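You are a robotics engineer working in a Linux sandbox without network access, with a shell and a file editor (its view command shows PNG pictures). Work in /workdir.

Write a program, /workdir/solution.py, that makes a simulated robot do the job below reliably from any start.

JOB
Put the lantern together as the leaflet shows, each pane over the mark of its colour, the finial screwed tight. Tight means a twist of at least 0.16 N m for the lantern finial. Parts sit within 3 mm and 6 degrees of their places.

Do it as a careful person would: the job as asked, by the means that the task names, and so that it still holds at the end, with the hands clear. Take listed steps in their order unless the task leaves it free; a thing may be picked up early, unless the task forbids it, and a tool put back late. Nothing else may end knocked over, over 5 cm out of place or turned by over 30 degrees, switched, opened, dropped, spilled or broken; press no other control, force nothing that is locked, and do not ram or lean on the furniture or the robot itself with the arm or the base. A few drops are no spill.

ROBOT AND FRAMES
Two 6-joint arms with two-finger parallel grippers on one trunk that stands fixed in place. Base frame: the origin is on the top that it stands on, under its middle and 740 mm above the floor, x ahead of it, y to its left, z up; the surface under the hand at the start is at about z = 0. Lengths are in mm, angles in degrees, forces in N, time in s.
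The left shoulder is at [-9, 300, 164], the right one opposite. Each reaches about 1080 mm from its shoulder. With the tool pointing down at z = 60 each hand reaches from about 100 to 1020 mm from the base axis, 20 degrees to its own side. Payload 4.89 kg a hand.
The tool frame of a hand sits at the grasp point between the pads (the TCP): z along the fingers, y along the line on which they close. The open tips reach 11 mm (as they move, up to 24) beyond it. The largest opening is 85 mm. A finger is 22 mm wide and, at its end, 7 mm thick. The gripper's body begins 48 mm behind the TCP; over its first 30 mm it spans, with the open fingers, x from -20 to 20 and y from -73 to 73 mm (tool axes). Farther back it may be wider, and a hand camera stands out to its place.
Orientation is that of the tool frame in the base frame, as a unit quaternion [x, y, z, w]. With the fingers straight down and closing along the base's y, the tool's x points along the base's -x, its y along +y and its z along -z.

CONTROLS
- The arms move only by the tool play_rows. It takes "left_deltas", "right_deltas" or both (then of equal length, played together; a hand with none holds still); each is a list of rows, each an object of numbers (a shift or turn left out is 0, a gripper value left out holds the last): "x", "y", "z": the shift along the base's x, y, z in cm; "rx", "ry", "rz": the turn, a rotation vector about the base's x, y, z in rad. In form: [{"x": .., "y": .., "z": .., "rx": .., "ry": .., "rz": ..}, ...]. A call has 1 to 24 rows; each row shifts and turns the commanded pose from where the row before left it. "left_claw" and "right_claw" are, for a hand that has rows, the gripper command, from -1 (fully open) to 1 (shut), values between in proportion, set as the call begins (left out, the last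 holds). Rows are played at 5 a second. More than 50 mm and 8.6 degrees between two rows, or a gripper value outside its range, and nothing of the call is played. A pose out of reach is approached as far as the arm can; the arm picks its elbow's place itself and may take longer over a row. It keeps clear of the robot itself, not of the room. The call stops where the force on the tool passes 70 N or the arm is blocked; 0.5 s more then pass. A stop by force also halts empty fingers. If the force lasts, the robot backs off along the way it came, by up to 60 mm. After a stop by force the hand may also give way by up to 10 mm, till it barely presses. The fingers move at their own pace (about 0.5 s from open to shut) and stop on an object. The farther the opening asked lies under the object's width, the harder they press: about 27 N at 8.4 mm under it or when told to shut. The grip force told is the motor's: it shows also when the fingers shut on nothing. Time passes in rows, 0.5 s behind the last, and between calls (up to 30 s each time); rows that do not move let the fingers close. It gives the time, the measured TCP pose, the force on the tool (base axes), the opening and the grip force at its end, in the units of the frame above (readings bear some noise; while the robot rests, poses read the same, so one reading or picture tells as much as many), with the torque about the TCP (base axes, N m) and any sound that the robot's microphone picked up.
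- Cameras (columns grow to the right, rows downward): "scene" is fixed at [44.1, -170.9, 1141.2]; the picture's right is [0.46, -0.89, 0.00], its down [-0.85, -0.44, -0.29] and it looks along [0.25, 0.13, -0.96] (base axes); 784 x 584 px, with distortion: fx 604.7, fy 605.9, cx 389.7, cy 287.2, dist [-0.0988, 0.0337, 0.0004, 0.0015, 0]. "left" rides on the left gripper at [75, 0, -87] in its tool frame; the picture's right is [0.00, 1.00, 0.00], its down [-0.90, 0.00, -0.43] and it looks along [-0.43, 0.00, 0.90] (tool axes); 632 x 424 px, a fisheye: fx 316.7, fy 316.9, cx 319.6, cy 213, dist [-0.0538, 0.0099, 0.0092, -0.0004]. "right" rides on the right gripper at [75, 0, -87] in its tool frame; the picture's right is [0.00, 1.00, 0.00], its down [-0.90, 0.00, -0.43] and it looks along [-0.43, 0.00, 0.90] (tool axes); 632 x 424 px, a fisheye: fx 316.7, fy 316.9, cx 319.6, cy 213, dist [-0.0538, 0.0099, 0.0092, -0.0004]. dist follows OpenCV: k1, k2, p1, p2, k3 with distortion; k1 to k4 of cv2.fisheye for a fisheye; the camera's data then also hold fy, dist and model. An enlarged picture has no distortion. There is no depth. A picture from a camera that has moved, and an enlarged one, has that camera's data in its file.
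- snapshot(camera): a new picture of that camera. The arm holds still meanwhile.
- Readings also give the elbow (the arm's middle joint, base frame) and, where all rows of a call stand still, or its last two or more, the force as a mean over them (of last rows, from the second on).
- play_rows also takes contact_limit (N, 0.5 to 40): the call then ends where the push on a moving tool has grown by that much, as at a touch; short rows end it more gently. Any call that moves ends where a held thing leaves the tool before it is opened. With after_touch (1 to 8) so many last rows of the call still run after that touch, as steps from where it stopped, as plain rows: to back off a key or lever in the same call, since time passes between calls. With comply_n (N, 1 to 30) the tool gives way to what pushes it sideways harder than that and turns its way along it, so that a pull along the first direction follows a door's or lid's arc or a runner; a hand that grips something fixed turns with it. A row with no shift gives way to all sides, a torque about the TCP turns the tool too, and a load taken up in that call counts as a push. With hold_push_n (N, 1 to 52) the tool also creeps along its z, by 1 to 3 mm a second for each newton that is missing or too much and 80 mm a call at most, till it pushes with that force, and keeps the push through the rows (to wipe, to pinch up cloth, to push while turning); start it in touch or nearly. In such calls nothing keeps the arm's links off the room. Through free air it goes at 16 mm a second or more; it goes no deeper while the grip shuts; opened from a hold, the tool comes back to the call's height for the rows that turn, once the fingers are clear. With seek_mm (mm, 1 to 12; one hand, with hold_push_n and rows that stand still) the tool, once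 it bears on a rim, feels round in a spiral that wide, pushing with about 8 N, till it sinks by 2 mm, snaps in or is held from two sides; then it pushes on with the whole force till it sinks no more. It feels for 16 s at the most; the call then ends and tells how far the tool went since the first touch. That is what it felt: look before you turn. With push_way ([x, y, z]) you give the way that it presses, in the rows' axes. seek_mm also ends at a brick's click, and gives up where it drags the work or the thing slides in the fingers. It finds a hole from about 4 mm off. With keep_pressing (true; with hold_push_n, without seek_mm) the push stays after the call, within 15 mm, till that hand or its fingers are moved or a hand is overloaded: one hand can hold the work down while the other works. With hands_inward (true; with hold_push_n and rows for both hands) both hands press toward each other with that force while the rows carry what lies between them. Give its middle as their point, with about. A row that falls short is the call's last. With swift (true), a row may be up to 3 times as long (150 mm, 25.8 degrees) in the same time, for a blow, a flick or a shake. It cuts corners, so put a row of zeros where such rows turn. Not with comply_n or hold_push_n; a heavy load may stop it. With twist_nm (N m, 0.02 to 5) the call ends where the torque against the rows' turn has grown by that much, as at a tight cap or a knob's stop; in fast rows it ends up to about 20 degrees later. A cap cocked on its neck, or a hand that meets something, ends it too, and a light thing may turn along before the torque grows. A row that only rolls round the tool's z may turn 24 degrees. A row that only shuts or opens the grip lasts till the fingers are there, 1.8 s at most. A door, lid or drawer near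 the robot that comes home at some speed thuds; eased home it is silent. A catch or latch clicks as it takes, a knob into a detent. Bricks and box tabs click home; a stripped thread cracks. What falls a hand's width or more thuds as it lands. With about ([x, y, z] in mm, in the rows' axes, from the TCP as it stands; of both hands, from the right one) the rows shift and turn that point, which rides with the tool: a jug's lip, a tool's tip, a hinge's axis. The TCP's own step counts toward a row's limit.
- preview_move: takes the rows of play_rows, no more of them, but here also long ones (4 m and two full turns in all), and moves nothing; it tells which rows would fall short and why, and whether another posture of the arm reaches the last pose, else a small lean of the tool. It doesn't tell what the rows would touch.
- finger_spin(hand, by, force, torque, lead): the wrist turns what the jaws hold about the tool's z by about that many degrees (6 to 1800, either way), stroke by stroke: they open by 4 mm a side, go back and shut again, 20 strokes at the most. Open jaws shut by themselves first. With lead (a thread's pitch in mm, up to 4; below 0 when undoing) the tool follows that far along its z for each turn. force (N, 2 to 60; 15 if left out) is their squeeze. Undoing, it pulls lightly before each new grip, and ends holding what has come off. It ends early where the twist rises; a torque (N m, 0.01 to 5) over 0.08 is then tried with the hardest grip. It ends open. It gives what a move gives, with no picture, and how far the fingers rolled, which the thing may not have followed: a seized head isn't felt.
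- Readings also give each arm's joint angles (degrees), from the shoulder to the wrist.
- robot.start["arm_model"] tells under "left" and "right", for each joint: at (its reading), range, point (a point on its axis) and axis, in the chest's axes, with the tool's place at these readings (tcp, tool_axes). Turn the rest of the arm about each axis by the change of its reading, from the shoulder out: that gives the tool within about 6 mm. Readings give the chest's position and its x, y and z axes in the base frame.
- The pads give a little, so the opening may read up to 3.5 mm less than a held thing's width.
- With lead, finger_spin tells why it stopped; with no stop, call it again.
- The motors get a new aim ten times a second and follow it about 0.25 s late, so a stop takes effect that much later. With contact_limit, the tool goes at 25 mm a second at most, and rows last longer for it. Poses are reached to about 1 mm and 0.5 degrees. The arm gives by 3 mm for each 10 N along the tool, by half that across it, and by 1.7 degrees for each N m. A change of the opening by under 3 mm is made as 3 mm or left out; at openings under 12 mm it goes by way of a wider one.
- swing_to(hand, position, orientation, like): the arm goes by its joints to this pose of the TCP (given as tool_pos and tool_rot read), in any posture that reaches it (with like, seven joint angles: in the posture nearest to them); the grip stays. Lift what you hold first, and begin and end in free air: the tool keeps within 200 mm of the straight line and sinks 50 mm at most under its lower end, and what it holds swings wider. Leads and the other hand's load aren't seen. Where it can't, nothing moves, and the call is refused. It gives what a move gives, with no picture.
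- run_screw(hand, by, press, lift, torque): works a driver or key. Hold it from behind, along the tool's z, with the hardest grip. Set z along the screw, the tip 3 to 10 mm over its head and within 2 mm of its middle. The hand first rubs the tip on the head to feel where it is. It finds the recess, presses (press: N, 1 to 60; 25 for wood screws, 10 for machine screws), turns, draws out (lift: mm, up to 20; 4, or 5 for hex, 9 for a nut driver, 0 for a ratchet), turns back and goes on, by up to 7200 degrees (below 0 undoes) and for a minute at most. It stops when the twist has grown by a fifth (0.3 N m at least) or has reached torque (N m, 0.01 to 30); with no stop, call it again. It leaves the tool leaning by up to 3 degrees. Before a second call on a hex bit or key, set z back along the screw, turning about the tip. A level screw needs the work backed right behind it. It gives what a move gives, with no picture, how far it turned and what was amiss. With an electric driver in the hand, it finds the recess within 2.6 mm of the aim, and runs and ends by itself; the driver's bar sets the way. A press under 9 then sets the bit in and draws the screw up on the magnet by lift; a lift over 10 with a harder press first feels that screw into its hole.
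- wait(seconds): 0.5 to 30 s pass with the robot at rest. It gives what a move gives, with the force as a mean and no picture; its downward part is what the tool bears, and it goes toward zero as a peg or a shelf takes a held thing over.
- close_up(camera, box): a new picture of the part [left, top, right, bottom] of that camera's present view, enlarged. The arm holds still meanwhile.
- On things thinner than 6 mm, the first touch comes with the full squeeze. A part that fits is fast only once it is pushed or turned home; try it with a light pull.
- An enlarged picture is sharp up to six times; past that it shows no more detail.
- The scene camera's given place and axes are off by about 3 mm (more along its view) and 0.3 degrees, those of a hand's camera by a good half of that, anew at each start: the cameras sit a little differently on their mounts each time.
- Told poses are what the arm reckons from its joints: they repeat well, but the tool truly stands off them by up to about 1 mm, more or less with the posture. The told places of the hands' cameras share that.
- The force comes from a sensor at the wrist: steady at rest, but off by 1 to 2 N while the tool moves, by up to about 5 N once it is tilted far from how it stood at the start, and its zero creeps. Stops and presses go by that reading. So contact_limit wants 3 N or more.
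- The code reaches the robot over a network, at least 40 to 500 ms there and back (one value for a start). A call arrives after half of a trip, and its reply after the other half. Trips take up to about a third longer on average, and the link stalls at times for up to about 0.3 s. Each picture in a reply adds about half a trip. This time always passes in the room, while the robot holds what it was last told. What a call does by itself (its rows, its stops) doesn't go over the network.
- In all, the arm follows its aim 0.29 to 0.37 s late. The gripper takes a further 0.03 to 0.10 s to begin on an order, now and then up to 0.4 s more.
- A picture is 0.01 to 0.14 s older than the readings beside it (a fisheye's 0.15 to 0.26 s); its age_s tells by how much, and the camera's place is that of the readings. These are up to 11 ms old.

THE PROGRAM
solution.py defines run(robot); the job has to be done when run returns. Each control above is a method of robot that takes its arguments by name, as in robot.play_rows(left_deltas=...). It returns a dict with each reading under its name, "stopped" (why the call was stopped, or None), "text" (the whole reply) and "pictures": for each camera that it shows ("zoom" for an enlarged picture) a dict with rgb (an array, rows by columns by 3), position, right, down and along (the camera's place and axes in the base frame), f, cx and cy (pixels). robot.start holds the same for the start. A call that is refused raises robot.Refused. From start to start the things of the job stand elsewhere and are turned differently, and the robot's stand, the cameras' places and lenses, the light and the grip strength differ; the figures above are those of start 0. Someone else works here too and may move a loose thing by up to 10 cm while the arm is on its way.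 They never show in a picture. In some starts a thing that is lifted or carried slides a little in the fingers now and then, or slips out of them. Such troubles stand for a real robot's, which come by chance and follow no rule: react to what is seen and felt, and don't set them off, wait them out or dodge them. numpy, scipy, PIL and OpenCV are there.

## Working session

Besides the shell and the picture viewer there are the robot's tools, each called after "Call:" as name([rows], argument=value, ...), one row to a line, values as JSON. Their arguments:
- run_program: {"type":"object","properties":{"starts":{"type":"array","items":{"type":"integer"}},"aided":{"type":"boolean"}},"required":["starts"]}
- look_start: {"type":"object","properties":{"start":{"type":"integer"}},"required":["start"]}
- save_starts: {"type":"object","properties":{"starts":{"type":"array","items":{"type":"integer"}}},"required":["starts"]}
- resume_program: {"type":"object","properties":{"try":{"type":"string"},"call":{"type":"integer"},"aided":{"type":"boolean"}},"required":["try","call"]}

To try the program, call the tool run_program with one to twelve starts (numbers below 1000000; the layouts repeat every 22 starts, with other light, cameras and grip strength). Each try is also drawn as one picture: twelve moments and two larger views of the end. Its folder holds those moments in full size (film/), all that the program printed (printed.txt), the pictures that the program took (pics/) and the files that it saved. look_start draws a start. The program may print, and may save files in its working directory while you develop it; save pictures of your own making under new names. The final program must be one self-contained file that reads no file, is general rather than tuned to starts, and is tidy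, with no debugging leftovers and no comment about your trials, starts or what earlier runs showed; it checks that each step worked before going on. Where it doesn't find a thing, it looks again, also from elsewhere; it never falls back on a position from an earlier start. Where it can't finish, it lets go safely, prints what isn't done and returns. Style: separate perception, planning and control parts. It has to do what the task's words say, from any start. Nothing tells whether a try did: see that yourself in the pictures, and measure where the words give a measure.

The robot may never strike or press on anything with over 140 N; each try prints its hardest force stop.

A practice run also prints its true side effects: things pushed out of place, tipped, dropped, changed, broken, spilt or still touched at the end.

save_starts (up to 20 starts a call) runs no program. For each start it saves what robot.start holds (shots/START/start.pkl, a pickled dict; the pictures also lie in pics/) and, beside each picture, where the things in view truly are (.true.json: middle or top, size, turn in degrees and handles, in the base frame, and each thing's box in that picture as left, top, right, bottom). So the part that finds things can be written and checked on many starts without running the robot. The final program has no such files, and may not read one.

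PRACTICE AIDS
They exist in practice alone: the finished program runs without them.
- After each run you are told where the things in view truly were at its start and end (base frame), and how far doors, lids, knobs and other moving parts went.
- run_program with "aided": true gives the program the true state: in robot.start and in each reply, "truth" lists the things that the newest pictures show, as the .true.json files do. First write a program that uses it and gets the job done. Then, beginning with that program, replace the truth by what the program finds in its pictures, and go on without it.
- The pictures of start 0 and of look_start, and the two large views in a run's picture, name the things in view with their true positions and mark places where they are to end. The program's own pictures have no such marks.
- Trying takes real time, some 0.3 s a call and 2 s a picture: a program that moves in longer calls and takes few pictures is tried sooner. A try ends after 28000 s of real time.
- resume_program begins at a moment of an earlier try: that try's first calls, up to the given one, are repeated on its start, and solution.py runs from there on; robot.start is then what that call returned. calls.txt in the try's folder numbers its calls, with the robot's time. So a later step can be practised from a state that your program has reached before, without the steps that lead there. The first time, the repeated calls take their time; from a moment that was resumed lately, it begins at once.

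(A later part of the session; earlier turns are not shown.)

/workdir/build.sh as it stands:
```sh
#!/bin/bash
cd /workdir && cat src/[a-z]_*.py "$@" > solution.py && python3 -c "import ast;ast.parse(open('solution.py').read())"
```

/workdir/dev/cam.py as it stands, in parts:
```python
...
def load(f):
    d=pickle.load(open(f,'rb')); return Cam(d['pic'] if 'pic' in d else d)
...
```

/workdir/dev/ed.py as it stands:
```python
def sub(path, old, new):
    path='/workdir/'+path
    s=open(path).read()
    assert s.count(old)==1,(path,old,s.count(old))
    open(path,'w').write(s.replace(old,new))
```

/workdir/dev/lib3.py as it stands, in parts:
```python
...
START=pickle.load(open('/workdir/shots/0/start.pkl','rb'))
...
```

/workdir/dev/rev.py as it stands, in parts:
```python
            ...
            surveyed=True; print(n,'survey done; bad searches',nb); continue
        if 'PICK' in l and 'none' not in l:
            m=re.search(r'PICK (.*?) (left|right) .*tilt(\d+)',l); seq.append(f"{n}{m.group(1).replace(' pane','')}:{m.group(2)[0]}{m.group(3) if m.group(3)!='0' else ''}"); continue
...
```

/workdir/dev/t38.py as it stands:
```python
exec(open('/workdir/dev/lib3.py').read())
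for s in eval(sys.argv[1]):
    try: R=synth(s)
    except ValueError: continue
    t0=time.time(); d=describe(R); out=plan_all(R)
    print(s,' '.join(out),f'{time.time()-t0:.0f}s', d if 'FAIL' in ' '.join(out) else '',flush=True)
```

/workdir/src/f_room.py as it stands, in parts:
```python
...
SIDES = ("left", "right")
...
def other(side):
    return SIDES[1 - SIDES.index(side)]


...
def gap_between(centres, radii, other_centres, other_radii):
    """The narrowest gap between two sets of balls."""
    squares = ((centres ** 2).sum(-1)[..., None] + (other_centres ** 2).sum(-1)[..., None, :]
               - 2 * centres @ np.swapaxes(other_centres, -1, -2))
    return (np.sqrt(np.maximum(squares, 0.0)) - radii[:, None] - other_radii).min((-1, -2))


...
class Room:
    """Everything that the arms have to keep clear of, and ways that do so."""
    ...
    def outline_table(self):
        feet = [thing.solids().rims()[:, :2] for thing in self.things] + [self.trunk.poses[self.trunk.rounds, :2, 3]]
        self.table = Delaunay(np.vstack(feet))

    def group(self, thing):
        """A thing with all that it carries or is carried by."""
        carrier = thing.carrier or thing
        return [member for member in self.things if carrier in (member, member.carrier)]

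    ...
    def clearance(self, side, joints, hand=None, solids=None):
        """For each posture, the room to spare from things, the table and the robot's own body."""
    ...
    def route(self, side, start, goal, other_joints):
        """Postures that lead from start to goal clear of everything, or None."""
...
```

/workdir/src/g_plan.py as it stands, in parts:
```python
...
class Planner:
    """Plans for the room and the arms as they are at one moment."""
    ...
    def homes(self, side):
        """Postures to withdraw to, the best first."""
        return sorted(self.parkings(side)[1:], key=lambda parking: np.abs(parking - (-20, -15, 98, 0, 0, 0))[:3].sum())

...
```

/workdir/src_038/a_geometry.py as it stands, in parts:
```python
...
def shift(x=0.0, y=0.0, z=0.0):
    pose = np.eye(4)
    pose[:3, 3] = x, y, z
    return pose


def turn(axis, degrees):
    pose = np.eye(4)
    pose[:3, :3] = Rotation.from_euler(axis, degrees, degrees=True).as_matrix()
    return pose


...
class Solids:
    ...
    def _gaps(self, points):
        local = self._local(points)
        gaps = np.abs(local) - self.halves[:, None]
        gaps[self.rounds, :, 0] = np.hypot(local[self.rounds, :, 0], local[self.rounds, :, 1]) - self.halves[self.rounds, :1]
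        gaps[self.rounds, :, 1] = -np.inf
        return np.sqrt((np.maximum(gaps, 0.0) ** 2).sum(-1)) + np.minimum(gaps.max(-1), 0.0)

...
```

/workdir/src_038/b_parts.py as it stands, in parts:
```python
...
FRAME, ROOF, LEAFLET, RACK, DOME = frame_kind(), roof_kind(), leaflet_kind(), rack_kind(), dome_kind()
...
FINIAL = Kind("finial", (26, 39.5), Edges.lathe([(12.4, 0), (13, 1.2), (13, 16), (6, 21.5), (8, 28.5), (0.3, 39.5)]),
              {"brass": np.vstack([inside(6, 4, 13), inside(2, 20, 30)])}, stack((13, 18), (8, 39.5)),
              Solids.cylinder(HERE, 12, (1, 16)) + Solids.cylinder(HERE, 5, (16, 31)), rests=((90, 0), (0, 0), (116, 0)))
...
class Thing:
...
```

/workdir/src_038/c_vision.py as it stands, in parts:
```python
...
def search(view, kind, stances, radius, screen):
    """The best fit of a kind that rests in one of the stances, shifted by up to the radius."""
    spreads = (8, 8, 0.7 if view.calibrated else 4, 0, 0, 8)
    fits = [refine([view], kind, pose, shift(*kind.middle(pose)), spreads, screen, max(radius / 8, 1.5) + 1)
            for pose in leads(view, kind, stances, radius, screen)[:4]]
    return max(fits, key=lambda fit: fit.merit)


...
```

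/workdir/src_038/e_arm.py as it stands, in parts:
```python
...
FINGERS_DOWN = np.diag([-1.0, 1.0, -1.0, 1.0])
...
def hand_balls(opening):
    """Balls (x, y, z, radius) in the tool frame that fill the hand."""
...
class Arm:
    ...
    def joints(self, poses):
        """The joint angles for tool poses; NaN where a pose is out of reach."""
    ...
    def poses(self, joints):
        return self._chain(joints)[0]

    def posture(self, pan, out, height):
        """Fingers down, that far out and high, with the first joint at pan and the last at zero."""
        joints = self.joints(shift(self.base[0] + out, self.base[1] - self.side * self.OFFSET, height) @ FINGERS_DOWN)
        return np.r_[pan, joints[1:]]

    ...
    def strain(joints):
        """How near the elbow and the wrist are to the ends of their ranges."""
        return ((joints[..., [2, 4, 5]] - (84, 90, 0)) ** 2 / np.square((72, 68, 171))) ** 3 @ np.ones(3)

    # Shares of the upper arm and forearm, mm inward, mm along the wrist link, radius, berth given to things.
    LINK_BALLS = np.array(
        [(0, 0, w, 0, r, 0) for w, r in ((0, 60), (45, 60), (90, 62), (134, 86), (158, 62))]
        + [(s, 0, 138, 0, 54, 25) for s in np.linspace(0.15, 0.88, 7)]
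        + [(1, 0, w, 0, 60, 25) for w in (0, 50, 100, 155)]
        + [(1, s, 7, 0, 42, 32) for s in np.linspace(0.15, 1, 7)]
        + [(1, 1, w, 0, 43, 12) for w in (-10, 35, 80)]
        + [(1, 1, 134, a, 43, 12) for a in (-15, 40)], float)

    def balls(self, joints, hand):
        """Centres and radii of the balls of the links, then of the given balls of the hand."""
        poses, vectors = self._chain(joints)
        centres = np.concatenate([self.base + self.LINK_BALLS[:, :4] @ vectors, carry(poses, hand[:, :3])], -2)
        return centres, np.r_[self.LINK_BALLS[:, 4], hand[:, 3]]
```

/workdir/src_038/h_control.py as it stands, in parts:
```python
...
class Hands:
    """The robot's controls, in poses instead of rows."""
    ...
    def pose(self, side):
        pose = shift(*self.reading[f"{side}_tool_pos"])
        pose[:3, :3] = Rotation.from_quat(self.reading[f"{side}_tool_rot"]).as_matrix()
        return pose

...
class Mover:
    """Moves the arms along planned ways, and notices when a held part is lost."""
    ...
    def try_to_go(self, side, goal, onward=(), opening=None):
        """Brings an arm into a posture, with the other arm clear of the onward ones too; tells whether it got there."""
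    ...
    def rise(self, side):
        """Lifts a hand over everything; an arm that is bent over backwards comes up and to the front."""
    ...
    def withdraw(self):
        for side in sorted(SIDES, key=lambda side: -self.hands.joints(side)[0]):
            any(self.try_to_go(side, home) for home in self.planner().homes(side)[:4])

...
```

```bash
cd /workdir; sed -i "s/if 'PICK' in l and 'none' not in l:/if 'CLEAR' in l and 'none' not in l: seq.append(n+'clear'); continue\n        if 'PICK' in l and 'none' not in l:/" dev/rev.py; python3 dev/rev.py runs/040_* 2>&1 | grep -v "PICK none\|CLEAR none\|DRAG none\|could not be taken" | cut -c1-170 | grep -v "^\[[0-9]*\]clear\|survey done" | head -70
cat > dev/exp13.py <<'E'


def run(robot):
    hands, room = Hands(robot), Room(robot.start)
    mover = Mover(hands, room)
    for side in SIDES:
        mover.rise(side)
    room.things = [Thing(FRAME, shift(326, -89)), Thing(LEAFLET, shift(626, -106) @ turn("z", -89))]
    room.outline_table()
    L, R = room.arms["left"], room.arms["right"]
    goal = L.poses(np.array([69, 69, 38, 115, 130, 78.]))
    print(mover.try_to_go("right", R.posture(61, 180, 640)))
    print(mover.try_to_go("left", L.joints(shift(z=150) @ goal)))
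    print(hands.joints("left"), hands.joints("right"))
    for dx, dy in ((0, 0), (30, 0), (60, 0), (0, 30), (0, 60), (-30, 0)):
        rows = [{"x": dx / 10, "y": dy / 10}] + [{"z": -1.5}] * 10
        print(dx, dy, robot.preview_move(left_deltas=rows)["text"][:700])
E
./build.sh dev/exp13.py
```

```text
===== runs/040_start330 [582] END t=2662
[281]   sink h17.3 green pane
[356]   sink h17.4 blue pane
[505]   !_take Setback the fingers did not get down to it
[511]   !_take Setback the fingers did not get down to it
[518]   !_take Setback the fingers did not get down to it
[524]   !_take Setback the fingers did not get down to it
===== runs/040_start331 [601] END t=2711
[244]   sink h4.3 red pane
[332]   sink h3.4 green pane
[421]   sink h7.2 blue pane
[474]   in_hand d[0.3, -0.7, -2.9, -0.0, -0.5, -0.1] roof [188.4, -97.3, 235.1] yaw49.7 lean0.4 s0.77 p0.94 v0.78 m382 GOOD pic474 err[-0.6, -1.3, 0.1] T(yaw95 tilt0)
[535]   STOP play_rows stopped in row 20 (right hand): the held thing left the tool; the commanded pose is now the measured one None
[535]   !try_to_go Setback it slipped out of the fingers
[535]   !_place Setback it slipped out of the fingers
===== runs/040_start333 [507] END t=2425
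[218]   sink h90.8 green pane
[476]   in_hand d[1.9, -0.1, -0.4, 0.2, 2.0, -0.1] finial [449.7, -322.5, 89.1] yaw-90.4 lean1.9 s0.83 p0.98 v0.90 m85 GOOD pic476 err[-1.3, -2.5, -0.9] T(yaw105 tilt0)
===== runs/040_start337 [634] END t=2711
[219]   sink h16.3 red pane
[424]   measure rack [279.0, -21.0, 13.1] yaw-3.5 lean0.0 s0.75 p0.33 v0.11 m24 bad pic424 err[0.0, -0.0, -0.9] T(yaw-93 tilt0)
[462]   sink h2.1 blue pane
[543]   measure finial [84.6, 12.7, 11.0] yaw-177.4 lean116.0 s0.28 p0.00 v0.37 m-2 bad pic543 err[-0.4, 14.7, -2.0] T(yaw-136 tilt90)
===== runs/040_start340 [448] END t=1964
[80]cup:r [98]candle:r [119]red:l [144]red:r [165]yellow:l [192]yellow:l [212]green:r [233]green:l15 [255]blue:l [275]blue:r [298]roof:l [352]dome:l [407]finial:r40~ [424
===== runs/040_start341 [516] END t=2375
[158]   STOP play_rows stopped in row 6 (right hand): the held thing left the tool; the commanded pose is now the measured one None
[158]   !slide Setback it slipped out of the fingers
[158]   !_take Setback it slipped out of the fingers
[187]   sink h2.9 red pane
[214]   measure yellow pane [350.8, 220.6, 19.4] yaw-59.9 lean90.0 s0.86 p0.34 v1.00 m98 bad pic214 err[0.8, 0.6, -0.6] T(yaw30 tilt90)
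[365]   STOP play_rows stopped in row 7 (left hand): the held thing left the tool; the commanded pose is now the measured one None
[365]   !try_to_go Setback it slipped out of the fingers
[365]   !_place Setback it slipped out of the fingers
[485]   in_hand d[3.1, 0.6, -1.4, -0.2, -1.4, 0.1] finial [389.7, -262.5, 88.6] yaw-105.1 lean1.0 s0.84 p0.92 v0.92 m83 GOOD pic485 err[-0.3, -2.5, -0.4] T(yaw90 tilt1)
===== runs/040_start344 [500] END t=2271
[243]   sink h17.8 green pane
[273]   sink h90.8 green pane
===== runs/040_start345 [610] END t=2676
[65]   measure rack [222.2, -318.0, 13.2] yaw3.5 lean0.0 s0.95 p1.00 v0.21 m158 bad pic65 err[0.2, -1.0, -0.8] T(yaw-87 tilt0)
[197]   sink h16.5 red pane
[201]   sink h16.7 red pane
[205]   sink h16.6 red pane
[209]   sink h16.7 red pane
[213]   sink h16.8 red pane
[217]   sink h16.6 red pane
[333]   measure rack [147.6, 9.2, 13.0] yaw3.0 lean0.0 s0.68 p0.75 v0.19 m57 bad pic333 err[-0.4, -0.8, -1.0] T(yaw-87 tilt0)
[405]   measure rack [147.4, 9.5, 13.0] yaw3.0 lean0.0 s0.83 p0.67 v0.15 m65 bad pic405 err[-0.6, -0.5, -1.0] T(yaw-87 tilt0)
[413]   sink h17.2 blue pane
[576]   in_hand d[-1.5, 0.4, -16.1, 0.3, -0.7, -0.1] finial [451.5, 140.2, 74.2] yaw-165.1 lean0.9 s0.29 p0.98 v0.92 m-27 bad pic576 err[3.5, 0.2, -16.8] T(yaw52 tilt25)
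[581]   sink h2.8 finial
[587]   !_take Setback the finial is not where it was
```

Call:
run_program(starts=[330], aided=true)

```text
start 330: the program ran to its end; ended at 22 s after 11 calls; force stops 0; side effects: none; picture: runs/041_start330/film.png
truly, at the start (base frame, mm): lantern frame middle [326.0, -89.0, 58.0], turned 148.0 degrees; lantern pane middle [238.0, -290.0, 58.0], turned 12.0 degrees; lantern pane middle [359.0, 127.0, 58.0], turned 11.0 degrees; lantern roof middle [186.0, 239.0, 61.0], turned -156.0 degrees; lantern pane middle [369.0, 80.0, 58.0], turned 11.0 degrees; lantern pane middle [228.0, -243.0, 58.0], turned 12.0 degrees; lantern candle middle [245.0, -566.0, 36.0], turned 7.0 degrees; lantern pane middle [350.0, 174.0, 58.0], turned 11.0 degrees; lantern pane middle [248.0, -337.0, 58.0], turned 12.0 degrees; lantern pane middle [341.0, 221.0, 58.0], turned 11.0 degrees; candle cup middle [373.0, -283.0, 15.0], turned -28.0 degrees; lantern dome middle [472.0, -248.0, 17.0], turned -145.0 degrees; lantern pane middle [258.0, -384.0, 58.0], turned 12.0 degrees; lantern finial middle [391.0, -431.0, 13.0], turned -137.0 degrees; leaflet middle [626.0, -106.0, 133.0], turned -89.0 degrees; pane holder middle [355.0, 150.0, 14.0], turned -79.0 degrees
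truly, at the end (base frame, mm): lantern frame middle [326.0, -89.0, 58.0], turned 148.0 degrees; lantern pane middle [238.0, -290.0, 58.0], turned 12.0 degrees; lantern pane middle [359.0, 127.0, 58.0], turned 11.0 degrees; lantern roof middle [186.0, 239.0, 61.0], turned -156.0 degrees; lantern pane middle [369.0, 80.0, 58.0], turned 11.0 degrees; lantern pane middle [228.0, -243.0, 58.0], turned 12.0 degrees; lantern candle middle [245.0, -566.0, 36.0], turned 7.0 degrees; lantern pane middle [350.0, 174.0, 58.0], turned 11.0 degrees; lantern pane middle [248.0, -337.0, 58.0], turned 12.0 degrees; lantern pane middle [341.0, 221.0, 58.0], turned 11.0 degrees; candle cup middle [373.0, -283.0, 15.0], turned -28.0 degrees; lantern dome middle [472.0, -248.0, 17.0], turned -145.0 degrees; lantern pane middle [258.0, -384.0, 58.0], turned 12.0 degrees; lantern finial middle [391.0, -431.0, 13.0], turned -137.0 degrees; pane holder middle [243.0, -313.0, 14.0], turned -78.0 degrees; leaflet middle [626.0, -106.0, 133.0], turned -89.0 degrees
True
True
[ 69.   63.2  27.2  98.3 129.9  78. ] [ 61.3 -20.3  55.9  35.7  90.1   0.1]
0 0 left hand would fall short: row 11 (row 11: the arm would meet the robot's body; short by 13.0 mm and 0.0 degrees; no clear posture reaches the last pose from here; it does with the tool turned by [-11.0, -2.0, -10.0] degrees about the base axes)
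30 0 every row is in reach
60 0 every row is in reach
0 30 every row is in reach
0 60 every row is in reach
-30 0 left hand would fall short: row 1, 2, 3, 4, 5, 6, 7, 8, 9, 10, 11 (row 1: the arm would meet the robot's body; short by 9.0 mm and 0.0 degrees; no clear posture reaches the last pose from here; it does with the tool turned by [-11.0, -2.0, -10.0] degrees about the base axes)
```

```bash
cd /workdir; cat > /tmp/q.py <<'E'
exec(open('/workdir/dev/lib3.py').read())
R=Room(START); L=R.arms['left']; goal=L.poses(np.array([69, 69, 38, 115, 130, 78.]))
print(goal[:3,3].round(1))
for d in ((0,0,13),(-21,0,150),(30,0,0),(0,30,0),(0,0,40)):
    j=L.joints(shift(*d)@goal); c,r=L.balls(j,hand_balls(35))
    g=R.trunk._gaps(c)-r
    print(d,j.round(),[(k,int(g[k,5:].argmin()+5),round(g[k,5:].min(),1)) for k in range(len(g)) if g[k,5:].min()<90], c[[11,12,15]].round().tolist())
print(START['arm_model'].keys(), [k for k in START if k not in ('pictures',)])
E
python3 /tmp/q.py; ls dev
```

```text
[ 401.3 -409.3   32. ]
(0, 0, 13) [ 69.  68.  38. 114. 130.  78.] [(2, 15, np.float64(37.9)), (5, 5, np.float64(35.2)), (7, 28, np.float64(62.8))] [[56.0, 46.0, 303.0], [201.0, 52.0, 322.0], [57.0, -4.0, 322.0]]
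(-21, 0, 150) [ 70.  62.  29.  98. 130.  80.] [(2, 15, np.float64(32.2)), (5, 5, np.float64(34.0))] [[41.0, 62.0, 340.0], [186.0, 67.0, 364.0], [40.0, 14.0, 364.0]]
(30, 0, 0) [ 67.  71.  35. 115. 130.  76.] [(2, 15, np.float64(50.0)), (5, 5, np.float64(35.6)), (7, 26, np.float64(88.1))] [[70.0, 41.0, 287.0], [216.0, 50.0, 304.0], [73.0, -10.0, 304.0]]
(0, 30, 0) [ 68.  64.  49. 121. 130.  77.] [(2, 15, np.float64(45.3)), (5, 5, np.float64(34.4)), (7, 28, np.float64(57.8))] [[56.0, 57.0, 330.0], [201.0, 66.0, 353.0], [57.0, 9.0, 353.0]]
(0, 0, 40) [ 69.  67.  37. 111. 130.  78.] [(2, 15, np.float64(38.7)), (5, 5, np.float64(34.9)), (7, 26, np.float64(65.5))] [[54.0, 50.0, 312.0], [200.0, 56.0, 332.0], [55.0, 0.0, 332.0]]
dict_keys(['left', 'right']) ['stopped', 'text', 't', 'left_tool_pos', 'left_tool_rot', 'left_force', 'left_ft_torque', 'left_width', 'left_grip_force', 'left_joint angles', 'left_elbow', 'right_tool_pos', 'right_tool_rot', 'right_force', 'right_ft_torque', 'right_width', 'right_grip_force', 'right_joint angles', 'right_elbow', 'chest position', 'chest axes', 'arm_model']
base.py
cal0.pkl
cam.py
candles.pkl
collect1.py
drawlog.py
drops.py
ed.py
exp1.py
exp10.py
exp11.py
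exp12.py
exp13.py
exp2.py
exp3.py
exp4.py
exp5.py
exp6.py
exp7.py
exp8.py
exp9.py
exp_common.py
fit_220_105.npy
fit_220_126.npy
fit_220_148.npy
fit_220_171.npy
fit_220_192.npy
fit_220_83.npy
fit_222_103.npy
fit_222_124.npy
fit_222_145.npy
fit_222_167.npy
fit_222_213.npy
fit_222_233.npy
fit_222_270.npy
fit_222_290.npy
fit_224_117.npy
fit_224_139.npy
fit_224_161.npy
fit_224_184.npy
fit_224_203.npy
fit_224_226.npy
fit_224_249.npy
fit_224_272.npy
fit_224_293.npy
fit_224_313.npy
fit_224_74.npy
fit_224_95.npy
fit_226_118.npy
fit_226_138.npy
fit_226_77.npy
fit_226_99.npy
kin.py
lay0.py
layouts.json
lg.sh
lib.py
lib2.py
lib3.py
log.py
lq.sh
ov.py
par.sh
plan_view.py
racks.pkl
refit.py
research.py
rev.py
rsum.py
show.py
sinks.py
slist.py
srev.py
start0.py
t1.py
t10.py
t11.py
t12.py
t13.py
t14.py
t15.py
t16.py
t17.py
t18.py
t19.py
t2.py
t20.py
t21.py
t22.py
t23.py
t24.py
t25.py
t26.py
t27.py
t28.py
t29.py
t3.py
t30.py
t31.py
t32.py
t33.py
t34.py
t35.py
t36.py
t37.py
t38.py
t4.py
t5.py
t6.py
t7.py
t9.py
t_kin.py
t_prev.py
tmp_parts.py
```

```bash
cd /workdir; grep -h "slide off\|touched=False" runs/039_*/log.txt runs/040_*/log.txt | python3 -c "
import sys,re,ast
for l in sys.stdin:
    v=ast.literal_eval(re.search(r'off(\[[^\]]*\])',l).group(1))
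    if max(map(abs,v))>2.5: print(l.rstrip()[:100])
" | head -20
cat > dev/exp14.py <<'E'


def run(robot):
    import pickle
    hands, room = Hands(robot), Room(robot.start)
    mover = Mover(hands, room)
    for side in SIDES:
        mover.rise(side)
    room.things = [Thing(FRAME, shift(326, -89)), Thing(LEAFLET, shift(626, -106) @ turn("z", -89))]
    room.outline_table()
    mover.withdraw()
    room.things = [Thing(FINIAL, shift(2000, 0))]
    g = np.random.default_rng(1)
    out = []
    for side in SIDES:
        arm = room.arms[side]
        n = 0
        while n < 450:
            tool = (shift(g.uniform(30, 650), g.uniform(-650, 650), g.choice([30, 60, 100, 200, 300, 450])) @ turn("z", g.uniform(0, 360))
                    @ turn("y", g.choice([0, 15, 30, 45, 54])) @ FINGERS_DOWN @ turn("z", g.uniform(0, 360)))
            j = arm.joints(tool)
            spare = room.clearance(side, j[None])[0]
            if not spare > 0:
                continue
            c, r = arm.balls(j, room.hands[side])
            pole = (room.trunk._gaps(c[5:])[:4] - r[5:]).min()
            base = (room.trunk._gaps(c[5:])[[6, 7] if side == "left" else [4, 5]] - r[5:]).min()
            own = gap_between(c[:12], r[:12], c[23:], r[23:])
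            if pole > 55 and base > 60 and own > 45:
                continue
            way = room.route(side, hands.joints(side), j, hands.joints(other(side)))
            if way is None:
                continue
            way = way[np.unique(np.linspace(0, len(way) - 1, 22).round().astype(int))]
            batch = np.concatenate([hands.pose(side)[None], arm.poses(way)])
            shifts = np.diff(batch[:, :3, 3], axis=0) / 10
            turns = Rotation.from_matrix(batch[1:, :3, :3] @ np.swapaxes(batch[:-1, :3, :3], 1, 2)).as_rotvec()
            rows = [dict(zip(("x", "y", "z", "rx", "ry", "rz"), map(float, row))) for row in np.hstack([shifts, turns])]
            try:
                text = robot.preview_move(**{f"{side}_deltas": rows})["text"]
            except robot.Refused as e:
                text = "REFUSED " + str(e)
            out.append((side, way, text))
            n += 1
    pickle.dump(out, open("prev.pkl", "wb"))
    print(sum("every row" in t for *_, t in out), len(out))
E
./build.sh dev/exp14.py
```

```text
[78]   slide off[1.0, -2.9, -1.3] 0.53
[233]   slide off[-0.4, 1.6, -2.7] 0.32
[504]     feel left touched=False off[0.0, 0.3, 36.1] F[-0.1, -1.2, 3.0]
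[510]     feel left touched=False off[-0.3, -0.0, 38.9] F[0.1, -1.2, 2.5]
[517]     feel left touched=False off[0.4, -0.4, 43.5] F[-0.1, -1.3, 2.4]
[523]     feel left touched=False off[0.3, -0.2, 44.2] F[-0.4, -1.3, 2.6]
[76]   slide off[1.4, -3.1, -1.3] 0.58
[393]   slide off[0.1, -0.2, -2.9] 0.40
```

Call:
run_program(starts=[330], aided=true)

```text
start 330: the program ran to its end; ended at 618 s after 904 calls; force stops 0; side effects: none; picture: runs/042_start330/film.png
truly, at the start (base frame, mm): lantern frame middle [326.0, -89.0, 58.0], turned 148.0 degrees; lantern pane middle [238.0, -290.0, 58.0], turned 12.0 degrees; lantern pane middle [359.0, 127.0, 58.0], turned 11.0 degrees; lantern roof middle [186.0, 239.0, 61.0], turned -156.0 degrees; lantern pane middle [369.0, 80.0, 58.0], turned 11.0 degrees; lantern pane middle [228.0, -243.0, 58.0], turned 12.0 degrees; lantern candle middle [245.0, -566.0, 36.0], turned 7.0 degrees; lantern pane middle [350.0, 174.0, 58.0], turned 11.0 degrees; lantern pane middle [248.0, -337.0, 58.0], turned 12.0 degrees; lantern pane middle [341.0, 221.0, 58.0], turned 11.0 degrees; candle cup middle [373.0, -283.0, 15.0], turned -28.0 degrees; lantern dome middle [472.0, -248.0, 17.0], turned -145.0 degrees; lantern pane middle [258.0, -384.0, 58.0], turned 12.0 degrees; lantern finial middle [391.0, -431.0, 13.0], turned -137.0 degrees; leaflet middle [626.0, -106.0, 133.0], turned -89.0 degrees; pane holder middle [355.0, 150.0, 14.0], turned -79.0 degrees
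truly, at the end (base frame, mm): lantern frame middle [326.0, -89.0, 58.0], turned 148.0 degrees; lantern pane middle [238.0, -290.0, 58.0], turned 12.0 degrees; lantern pane middle [359.0, 127.0, 58.0], turned 11.0 degrees; lantern roof middle [186.0, 239.0, 61.0], turned -156.0 degrees; lantern pane middle [369.0, 80.0, 58.0], turned 11.0 degrees; lantern pane middle [228.0, -243.0, 58.0], turned 12.0 degrees; lantern candle middle [245.0, -566.0, 36.0], turned 7.0 degrees; lantern pane middle [350.0, 174.0, 58.0], turned 11.0 degrees; lantern pane middle [248.0, -337.0, 58.0], turned 12.0 degrees; lantern pane middle [341.0, 221.0, 58.0], turned 11.0 degrees; candle cup middle [373.0, -283.0, 15.0], turned -28.0 degrees; lantern dome middle [472.0, -248.0, 17.0], turned -145.0 degrees; lantern pane middle [258.0, -384.0, 58.0], turned 12.0 degrees; lantern finial middle [391.0, -431.0, 13.0], turned -137.0 degrees; pane holder middle [243.0, -313.0, 14.0], turned -78.0 degrees
886 900
```

```bash
cd /workdir; cat > /tmp/q.py <<'E'
exec(open('/workdir/dev/lib3.py').read())
import re
R=Room(START); O=pickle.load(open('/workdir/runs/042_start330/prev.pkl','rb'))
okmin=np.full(70,999.); 
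for side,way,text in O:
    arm=R.arms[side]; c,r=arm.balls(way,hand_balls(85))
    pole=np.array([(R.trunk._gaps(cc)[:4]-r).min(0) for cc in c])
    if 'every row' in text:
        okmin[:pole.shape[1]]=np.minimum(okmin[:pole.shape[1]],pole.min(0)); continue
    rows=[int(x)-1 for x in re.search(r'row ([\d, ]+)',text).group(1).replace(',',' ').split()]
    k=min(rows[0],len(way)-1)
    base=(R.trunk._gaps(c[k][5:])[4:]-r[5:]).min(); own=gap_between(c[k][:12],r[:12],c[k][23:],r[23:])
    print(side,way[k].round(),f"pole {pole[k,5:].min():.0f}@{pole[k,5:].argmin()+5} elbow {pole[k,12:16].min():.0f} base {base:.0f} own {own:.0f} z{c[k][15,2]:.0f}",len(way),text[26:150])
print(okmin.round())
E
python3 /tmp/q.py
```

```text
left [ 79.  10. 101. 111.  90.  93.] pole 38@26 elbow 237 base 23 own 273 z583 21 : row 21 (row 21: the arm would meet the other arm; short by 27.0 mm and 1.0 degrees; no clear posture reaches the last pose
left [ -74.  -52.  126.   36.  117. -120.] pole 28@12 elbow 28 base 27 own 35 z423 17 : row 17 (row 17: the arm would meet the robot's body; short by 3.0 mm and 1.0 degrees; no clear posture reaches the last po
left [ 62.  67.  55. 152.  43. 118.] pole 83@10 elbow 85 base 27 own 319 z328 22 : row 22 (row 22: the arm would meet the robot's body; short by 4.0 mm and 0.0 degrees; no clear posture reaches the last po
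left [ -69.  -55.  127.   75.   75. -156.] pole 11@12 elbow 11 base 33 own 74 z406 20 : row 20 (row 20: the arm would meet the robot's body; short by 5.0 mm and 4.0 degrees; no clear posture reaches the last po
left [  69.   15.   51.   66.   90. -128.] pole 114@26 elbow 187 base 24 own 316 z574 22 : row 17, 18, 19, 20, 21, 22 (row 17: the arm would meet the other arm; short by 62.0 mm and 0.0 degrees; another posture of
left [67. 29. 22. 54. 88. -5.] pole 117@15 elbow 117 base 26 own 309 z535 22 : row 15, 16, 17, 18, 19, 20, 21, 22 (row 15: the arm would meet the other arm; short by 4.0 mm and 0.0 degrees; another pos
left [68. 18. 46. 64. 90. 36.] pole 129@26 elbow 172 base 24 own 319 z569 22 : row 15, 16, 17, 18, 19, 20, 21, 22 (row 15: the arm would meet the other arm; short by 54.0 mm and 0.0 degrees; another po
left [-70. -54. 140.  86.  90. -18.] pole 14@12 elbow 14 base 32 own 44 z411 8 : row 8 (row 8: the arm would meet the robot's body; short by 4.0 mm and 0.0 degrees; no clear posture reaches the last pose
right [-68. -55. 107.  36. 133.  55.] pole 14@12 elbow 14 base 32 own 179 z409 18 t: row 18 (row 18: the arm would meet the robot's body; short by 4.0 mm and 1.0 degrees; no clear posture reaches the last p
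right [  83.    2.   88.  109.  132. -100.] pole 36@26 elbow 295 base 23 own 285 z589 22 t: row 22 (row 22: the arm would meet the other arm; short by 18.0 mm and 3.0 degrees; no clear posture reaches the last pos
right [ 68.  17.  47.  64.  90. -27.] pole 127@26 elbow 175 base 24 own 319 z570 22 t: row 15, 16, 17, 18, 19, 20, 21, 22 (row 15: the arm would meet the other arm; short by 14.0 mm and 0.0 degrees; another p
right [66. 18. 47. 62. 87. -7.] pole 146@26 elbow 170 base 24 own 312 z568 22 t: row 15, 16, 17, 18, 19, 20, 21, 22 (row 15: the arm would meet the other arm; short by 36.0 mm and 1.0 degrees; another p
right [ 87.  -5. 148.  96. 120. -20.] pole 53@28 elbow 353 base 12 own 45 z587 19 t: row 19 (row 19: the arm would meet the robot's body; short by 21.0 mm and 6.0 degrees; no clear posture reaches the last 
right [  69.   23.   48.   70.   90. -121.] pole 146@15 elbow 146 base 25 own 318 z556 22 t: row 17, 18, 19, 20, 21, 22 (row 17: the arm would meet the other arm; short by 53.0 mm and 0.0 degrees; another posture o
[321. 277. 232. 165. 166. 194. 175. 139. 101.  70.  46.  33.  14.  15.
  13.  13.  76. 109. 144. 171. 156. 118.  88.  91.  62.  28.  14.  15.
  11.  14.  14.  11.  19.  12.  29.  13.  13.  12.  11.  15.  16.  18.
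  13.  13.  16.  13.  12.  16.  13.  13.  12.  12.  15.  13.  13.  16.
  12.  11.  13. 999. 999. 999. 999. 999. 999. 999. 999. 999. 999. 999.]
```

```bash
cd /workdir; cat > /tmp/q.py <<'E'
exec(open('/workdir/dev/lib3.py').read())
import re
R=Room(START); O=pickle.load(open('/workdir/runs/042_start330/prev.pkl','rb'))
R.things = [Thing(FRAME, shift(326, -89)), Thing(LEAFLET, shift(626, -106) @ turn("z", -89))]; R.outline_table()
P=Planner(R,{s:R.arms[s].posture(0,380,380) for s in SIDES}); H={s:P.homes(s)[0] for s in SIDES}; print(H)
print([ (s,np.mean([w[0] for sd,w,t in O if sd==s],0).round()) for s in SIDES])
def pair(side,j):
    c,r=R.arms[side].balls(j,hand_balls(85)); c2,r2=R.arms[other(side)].balls(H[other(side)],hand_balls(85))
    G=np.linalg.norm(c[:,None]-c2,axis=-1)-r[:,None]-r2; a,b=np.unravel_index(G.argmin(),G.shape); return round(G.min()),int(a),int(b)
ok=[]
for side,way,text in O:
    if 'other arm' in text:
        rows=[int(x)-1 for x in re.search(r'row ([\d, ]+)',text).group(1).replace(',',' ').split()]
        print(side,[pair(side,way[min(k,len(way)-1)]) for k in (rows[0]-1,rows[0],rows[-1])],R.arms[side].poses(way[min(rows[0],len(way)-1)])[:3,3].round(),text[60:330])
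    elif 'every row' in text: ok.append(min(pair(side,j) for j in way))
print(sorted(ok)[:30])
E
python3 /tmp/q.py
```

```text
{'left': array([-20.45454545, -14.88048791,  97.95702882,  83.0765409 ,
        90.        ,   0.        ]), 'right': array([-20.45454545, -14.88048791,  97.95702882,  83.0765409 ,
        90.        ,   0.        ])}
[('left', array([-20., -18., 102.,  83.,  90.,  30.])), ('right', array([-20., -18., 101.,  83.,  90., -31.]))]
left [(27, 46, 6), (29, 47, 6), (29, 47, 6)] [  32. -134.  200.] et the other arm; short by 27.0 mm and 1.0 degrees; no clear posture reaches the last pose from here; it does with the tool turned by [-15.0, -4.0, 0.0] degrees about the base axes)
left [(60, 56, 15), (35, 58, 15), (33, 26, 6)] [ 137. -159.  493.] 17: the arm would meet the other arm; short by 62.0 mm and 0.0 degrees; another posture of the arm reaches the last pose)
left [(75, 45, 15), (28, 45, 15), (37, 26, 3)] [ 171. -212.  541.] 22 (row 15: the arm would meet the other arm; short by 4.0 mm and 0.0 degrees; another posture of the arm reaches the last pose)
left [(44, 45, 15), (40, 47, 15), (44, 33, 3)] [ 156. -168.  501.] 22 (row 15: the arm would meet the other arm; short by 54.0 mm and 0.0 degrees; another posture of the arm reaches the last pose)
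right [(77, 47, 15), (33, 31, 15), (33, 31, 15)] [157. 132. 450.] eet the other arm; short by 18.0 mm and 3.0 degrees; no clear posture reaches the last pose from here; it does with the tool turned by [11.0, -2.0, 10.0] degrees about the base axes)
right [(72, 35, 15), (37, 58, 15), (60, 26, 3)] [152. 166. 499.]  22 (row 15: the arm would meet the other arm; short by 14.0 mm and 0.0 degrees; another posture of the arm reaches the last pose)
right [(60, 56, 15), (36, 58, 15), (32, 33, 3)] [157. 164. 487.]  22 (row 15: the arm would meet the other arm; short by 36.0 mm and 1.0 degrees; another posture of the arm reaches the last pose)
right [(36, 35, 15), (29, 35, 15), (43, 26, 6)] [164. 218. 447.]  17: the arm would meet the other arm; short by 53.0 mm and 0.0 degrees; another posture of the arm reaches the last pose)
[(22, 28, 42), (25, 35, 3), (25, 35, 3), (25, 53, 7), (26, 26, 7), (26, 33, 3), (26, 35, 19), (27, 33, 3), (27, 56, 3), (28, 30, 3), (28, 33, 33), (28, 45, 3), (29, 33, 3), (29, 33, 3), (29, 37, 3), (29, 38, 7), (30, 26, 3), (30, 28, 37), (30, 35, 3), (30, 45, 8), (30, 56, 3), (31, 26, 3), (31, 38, 3), (31, 45, 3), (32, 28, 8), (32, 28, 15), (32, 58, 3), (33, 35, 10), (33, 45, 9), (34, 33, 3)]
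```

```bash
cd /workdir; python3 - <<'E'
exec(open('/workdir/dev/ed.py').read())
sub('src/e_arm.py','for w in (0, 50, 100, 155)]','for w in (0, 60, 120, 182)]')
E
(python3 dev/t33.py $(seq 0 2 21) > /tmp/a.txt 2>&1 & python3 dev/t33.py $(seq 1 2 21) > /tmp/b.txt 2>&1; wait); sort -n /tmp/a.txt /tmp/b.txt | sed -E 's/ [a-z]{3}:[lr]0\b( |$)/ /g; s/ [a-z]{3}:[lr]0( |$)/ /g;s/ [a-z]{3}:[lr]0( |$)/ /g'
nohup python3 dev/t38.py "range(160,400,2)" > /tmp/sa.txt 2>&1 &
nohup python3 dev/t38.py "range(161,400,2)" > /tmp/sb.txt 2>&1 &
```

```text
0 can:r30 blu:l0 fin:r90>r50>r0 33s
1 gre:r40>r0 blu:l15 dom:r40>r0 fin:r50>r0 34s
2 can:r15 red:r15 blu:r15 fin:r50>r0 9s
3 gre:l0 fin:r40>r0 12s
4 cup:r15>r0 can:l15 blu:r0 fin:r40>r0 16s
5 can:l15 blu:r0 fin:r40>l0 12s
6 gre:l0 fin:r50>l0 13s
7 red:r15 yel:l30>l0 gre:r15 blu:r15 fin:r120>l50>l0 48s
8 cup:l30>r0 blu:l0 fin:r105>r50>r0 44s
9 gre:l0 fin:r120>r50>r0 41s
10 drag right [ 22. -27.] yaw180 gre:l15 fin:r50>l0 16s
11 gre:l0 fin:r45>r0 13s
12 gre:l0 fin:r40>r0 9s
13 cup:l15>r0 blu:l0 fin:l90>l50>l0 48s
14 can:l15 blu:l0 fin:r50>r0 13s
15 cup:r30>r0 blu:r0 fin:r90>l50>r0 46s
16 gre:r0 fin:r40>r0 10s
17 gre:l0 fin:r40>r0 12s
18 gre:l0 dom:r15 fin:r50>r0 13s
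19 gre:l0 fin:r40>l0 13s
20 gre:r0 fin:r50>l0 14s
21 gre:l0 roo:r15 fin:r40>r0 10s
```

```bash
cd /workdir; awk 'length>120 {print FILENAME":"FNR": "$0}' src/*.py | sed 's/^src\///'; ./build.sh; python3 - <<'E'
import ast,re,collections
src=open('/workdir/solution.py').read(); t=ast.parse(src)
names=[]
for n in ast.walk(t):
    if isinstance(n,(ast.FunctionDef,ast.ClassDef)): names.append(n.name)
for n in t.body:
    if isinstance(n,ast.Assign):
        names+= [x.id for tg in n.targets for x in ast.walk(tg) if isinstance(x,ast.Name)]
    if isinstance(n,(ast.Import,ast.ImportFrom)): names+=[a.asname or a.name for a in n.names]
print([n for n in names if len(re.findall(r'\b'+re.escape(n)+r'\b',src))<2 and not n.startswith('__')])
E
```

```text
a_geometry.py:138:         gaps[self.rounds, :, 0] = np.hypot(local[self.rounds, :, 0], local[self.rounds, :, 1]) - self.halves[self.rounds, :1]
a_geometry.py:191:         return cls.cut(np.concatenate([rings, rings[:-1]]).reshape(-1, 3), np.concatenate([onward, rings[1:]]).reshape(-1, 3),
b_parts.py:21:     tumbles: tuple = tuple((pitch, 0) for pitch in range(0, 181, 18))    # the same after a fall, when it may lean on things
b_parts.py:54:     return np.array([(radius * np.cos(a + z), radius * np.sin(a + z), z) for z in np.linspace(low, high, 4) for a in around])
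b_parts.py:94:     return Kind("leaflet", (420, 265), rectangle((-210.7, 210.7), (0, 305), 8).at(sheet), {"paper": paint}, solids, period=360)
b_parts.py:129:               Solids.cylinder(HERE, 12, (1, 16)) + Solids.cylinder(HERE, 5, (16, 31)), rests=((90, 0), (0, 0), (116, 0)))
c_vision.py:15:             pose[:3, :3] = Rotation.from_matrix(np.array([picture[k] for k in ("right", "down", "along")]).T).as_matrix()
c_vision.py:32:         return local[..., :2] / off * angle * np.polyval([*self.fisheye[::-1], 1.0], angle ** 2) * self.focal + self.centre
c_vision.py:92:         return band(wrap(hue - (low + high) / 2), (low - high) / 2, (high - low) / 2, 6) * band(saturation, least, 2, 0.12)
c_vision.py:251:         edges = (found[..., 0] * (across ** 2 - down ** 2) + found[..., 1] * 2 * across * down).sum(1) / max(len(down), 40)
c_vision.py:312:         traces = [Trace(fit.view, fit.kind, pose, screen, 400).snap(max(3, reach * fit.view.scale(pose[:3, 3]))) for fit in fits]
c_vision.py:321:            LEAFLET: Patch("paper", 300, 150, 0.65), CUP: Patch("glint", 28, 20, 0.6), CANDLE: Patch("pale", 22, 36, 0.68),
d_eyes.py:29:         half = np.clip(size / 2 * camera.scale(point), 53 * max(unit(point - camera.eye) @ camera.pose[:3, 2], 0.5), 200)
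d_eyes.py:51:             if fit.support > patch.support and min(fit.paint, fit.share) > 0.5 and screen.distance(kind.middle(fit.pose)) > 5:
d_eyes.py:62:         return max((fit for fit in fits if fit.good and fit.share > 0.5 and new(fit)), key=lambda fit: fit.merit, default=None)
d_eyes.py:67:         return self._best_new(search_fallen([self.close(view.side, point, max(kind.size) + 2 * radius)], kind, point, radius, screen)
d_eyes.py:72:         return self._best_new(search_fallen(views[k:] + views[:k], kind, point, 16, self.screen()) for k in range(len(views)))
d_eyes.py:80:             return replace(fit, paint=1.0)    # the edges alone tell that it has stayed, whatever glare hides its colours
d_eyes.py:81:         toppled = [kind.resting(*rest) for rest in kind.rests if abs(rest[0] - lean(thing.pose)) > 10 and not thing.fitted]
d_eyes.py:117:         return refine([view], thing.kind, thing.pose, shift(*thing.middle()), (1.5, 1.5, 2, 1.5, 1.5, 2), self.screen([thing]), 2.5)
f_room.py:122:         own = gap_between(centres[:, :self.UPPER_ARM], radii[:self.UPPER_ARM], centres[:, self.FOREARM:], radii[self.FOREARM:])
g_plan.py:7: NARROW_LEEWAY, WIDE_LEEWAY = 9.0, 26.0    # how much wider than a part the fingers open, at least and where there is room
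g_plan.py:110:             usable = [k for k in np.flatnonzero(self._reachable(side, postures) > 0) if self.other_can_yield(side, postures[[k]])]
g_plan.py:130:         lines = twist(np.pad(np.linspace(0 * lifts, lifts, 4).reshape(-1, 3), ((0, 0), (0, 3)))).reshape(4, -1, 4, 4) @ tools
g_plan.py:139:             cost = (0.6 * (180 - lean(tools[k])) + across / 30 + np.hypot(*lifts[k, :2]) / 40 + 15 * hidden - min(spare[k], 18)
g_plan.py:149:         free = np.minimum((self.room.solids(without=[thing]) + self.room.trunk).distance(points) - max(thing.kind.size) / 2, 100)
g_plan.py:151:         costs = (100 - free) / 4 + np.abs(from_bases - 480).min(0) / 20 + np.linalg.norm(points - thing.middle(), axis=1) / 60
g_plan.py:156:         """A hold with the finger tips at a height over a thing's middle, and the first drag that it can follow; or None."""
g_plan.py:184:         others, outline = self.room.solids(without=[thing]) + self.room.trunk, carry(thing.pose, thing.kind.edges.points[::9])
g_plan.py:244:         """The first of the fewest moves that fit one of the things: that thing and the hold to take it with; or None."""
g_plan.py:248:             moves = [(move[0], thing, move[1]) for thing, cheapest, origin, stage in zip(things, movers, origins, stages)
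h_control.py:59:         self.reading = self.robot.swing_to(hand=side, position=pose[:3, 3].tolist(), like=np.insert(joints, 2, 0.0).tolist(),
h_control.py:144:         """Lowers a held part until it rests, more firmly if it binds in its guide; tells how far above the goal it is."""
i_job.py:74:             for posture in () if side in self.eyes.corrections else self.mover.planner().viewpoints(side, mark.middle(), 150):
i_job.py:78:                     self.eyes.corrections[side], pose = calibration(fits, self.eyes.screen([mark]) + mark.kind.core.at(fit.pose))
i_job.py:116:         """Searches for the missing parts of a kind, in the racks and wherever one may have fallen; tells if it has all."""
i_job.py:121:         racks = sorted(self.room.all_of(RACK), key=lambda rack: near is not None and np.linalg.norm(rack.middle() - near))
i_job.py:129:                 views = [self.eyes.close(side, point, max(kind.size) + 50) for side in itertools.islice(self._looks(point), 3)]
i_job.py:153:                             for out, first in ((1.8, 0), (3.1, 30)) for bearing in first + np.array([0, 180, 120, 300, 240, 60])]
i_job.py:232:         """Brings a part one move nearer to its seat; sets down one that is in the way, or may sit askew in the fingers."""
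['run']
```

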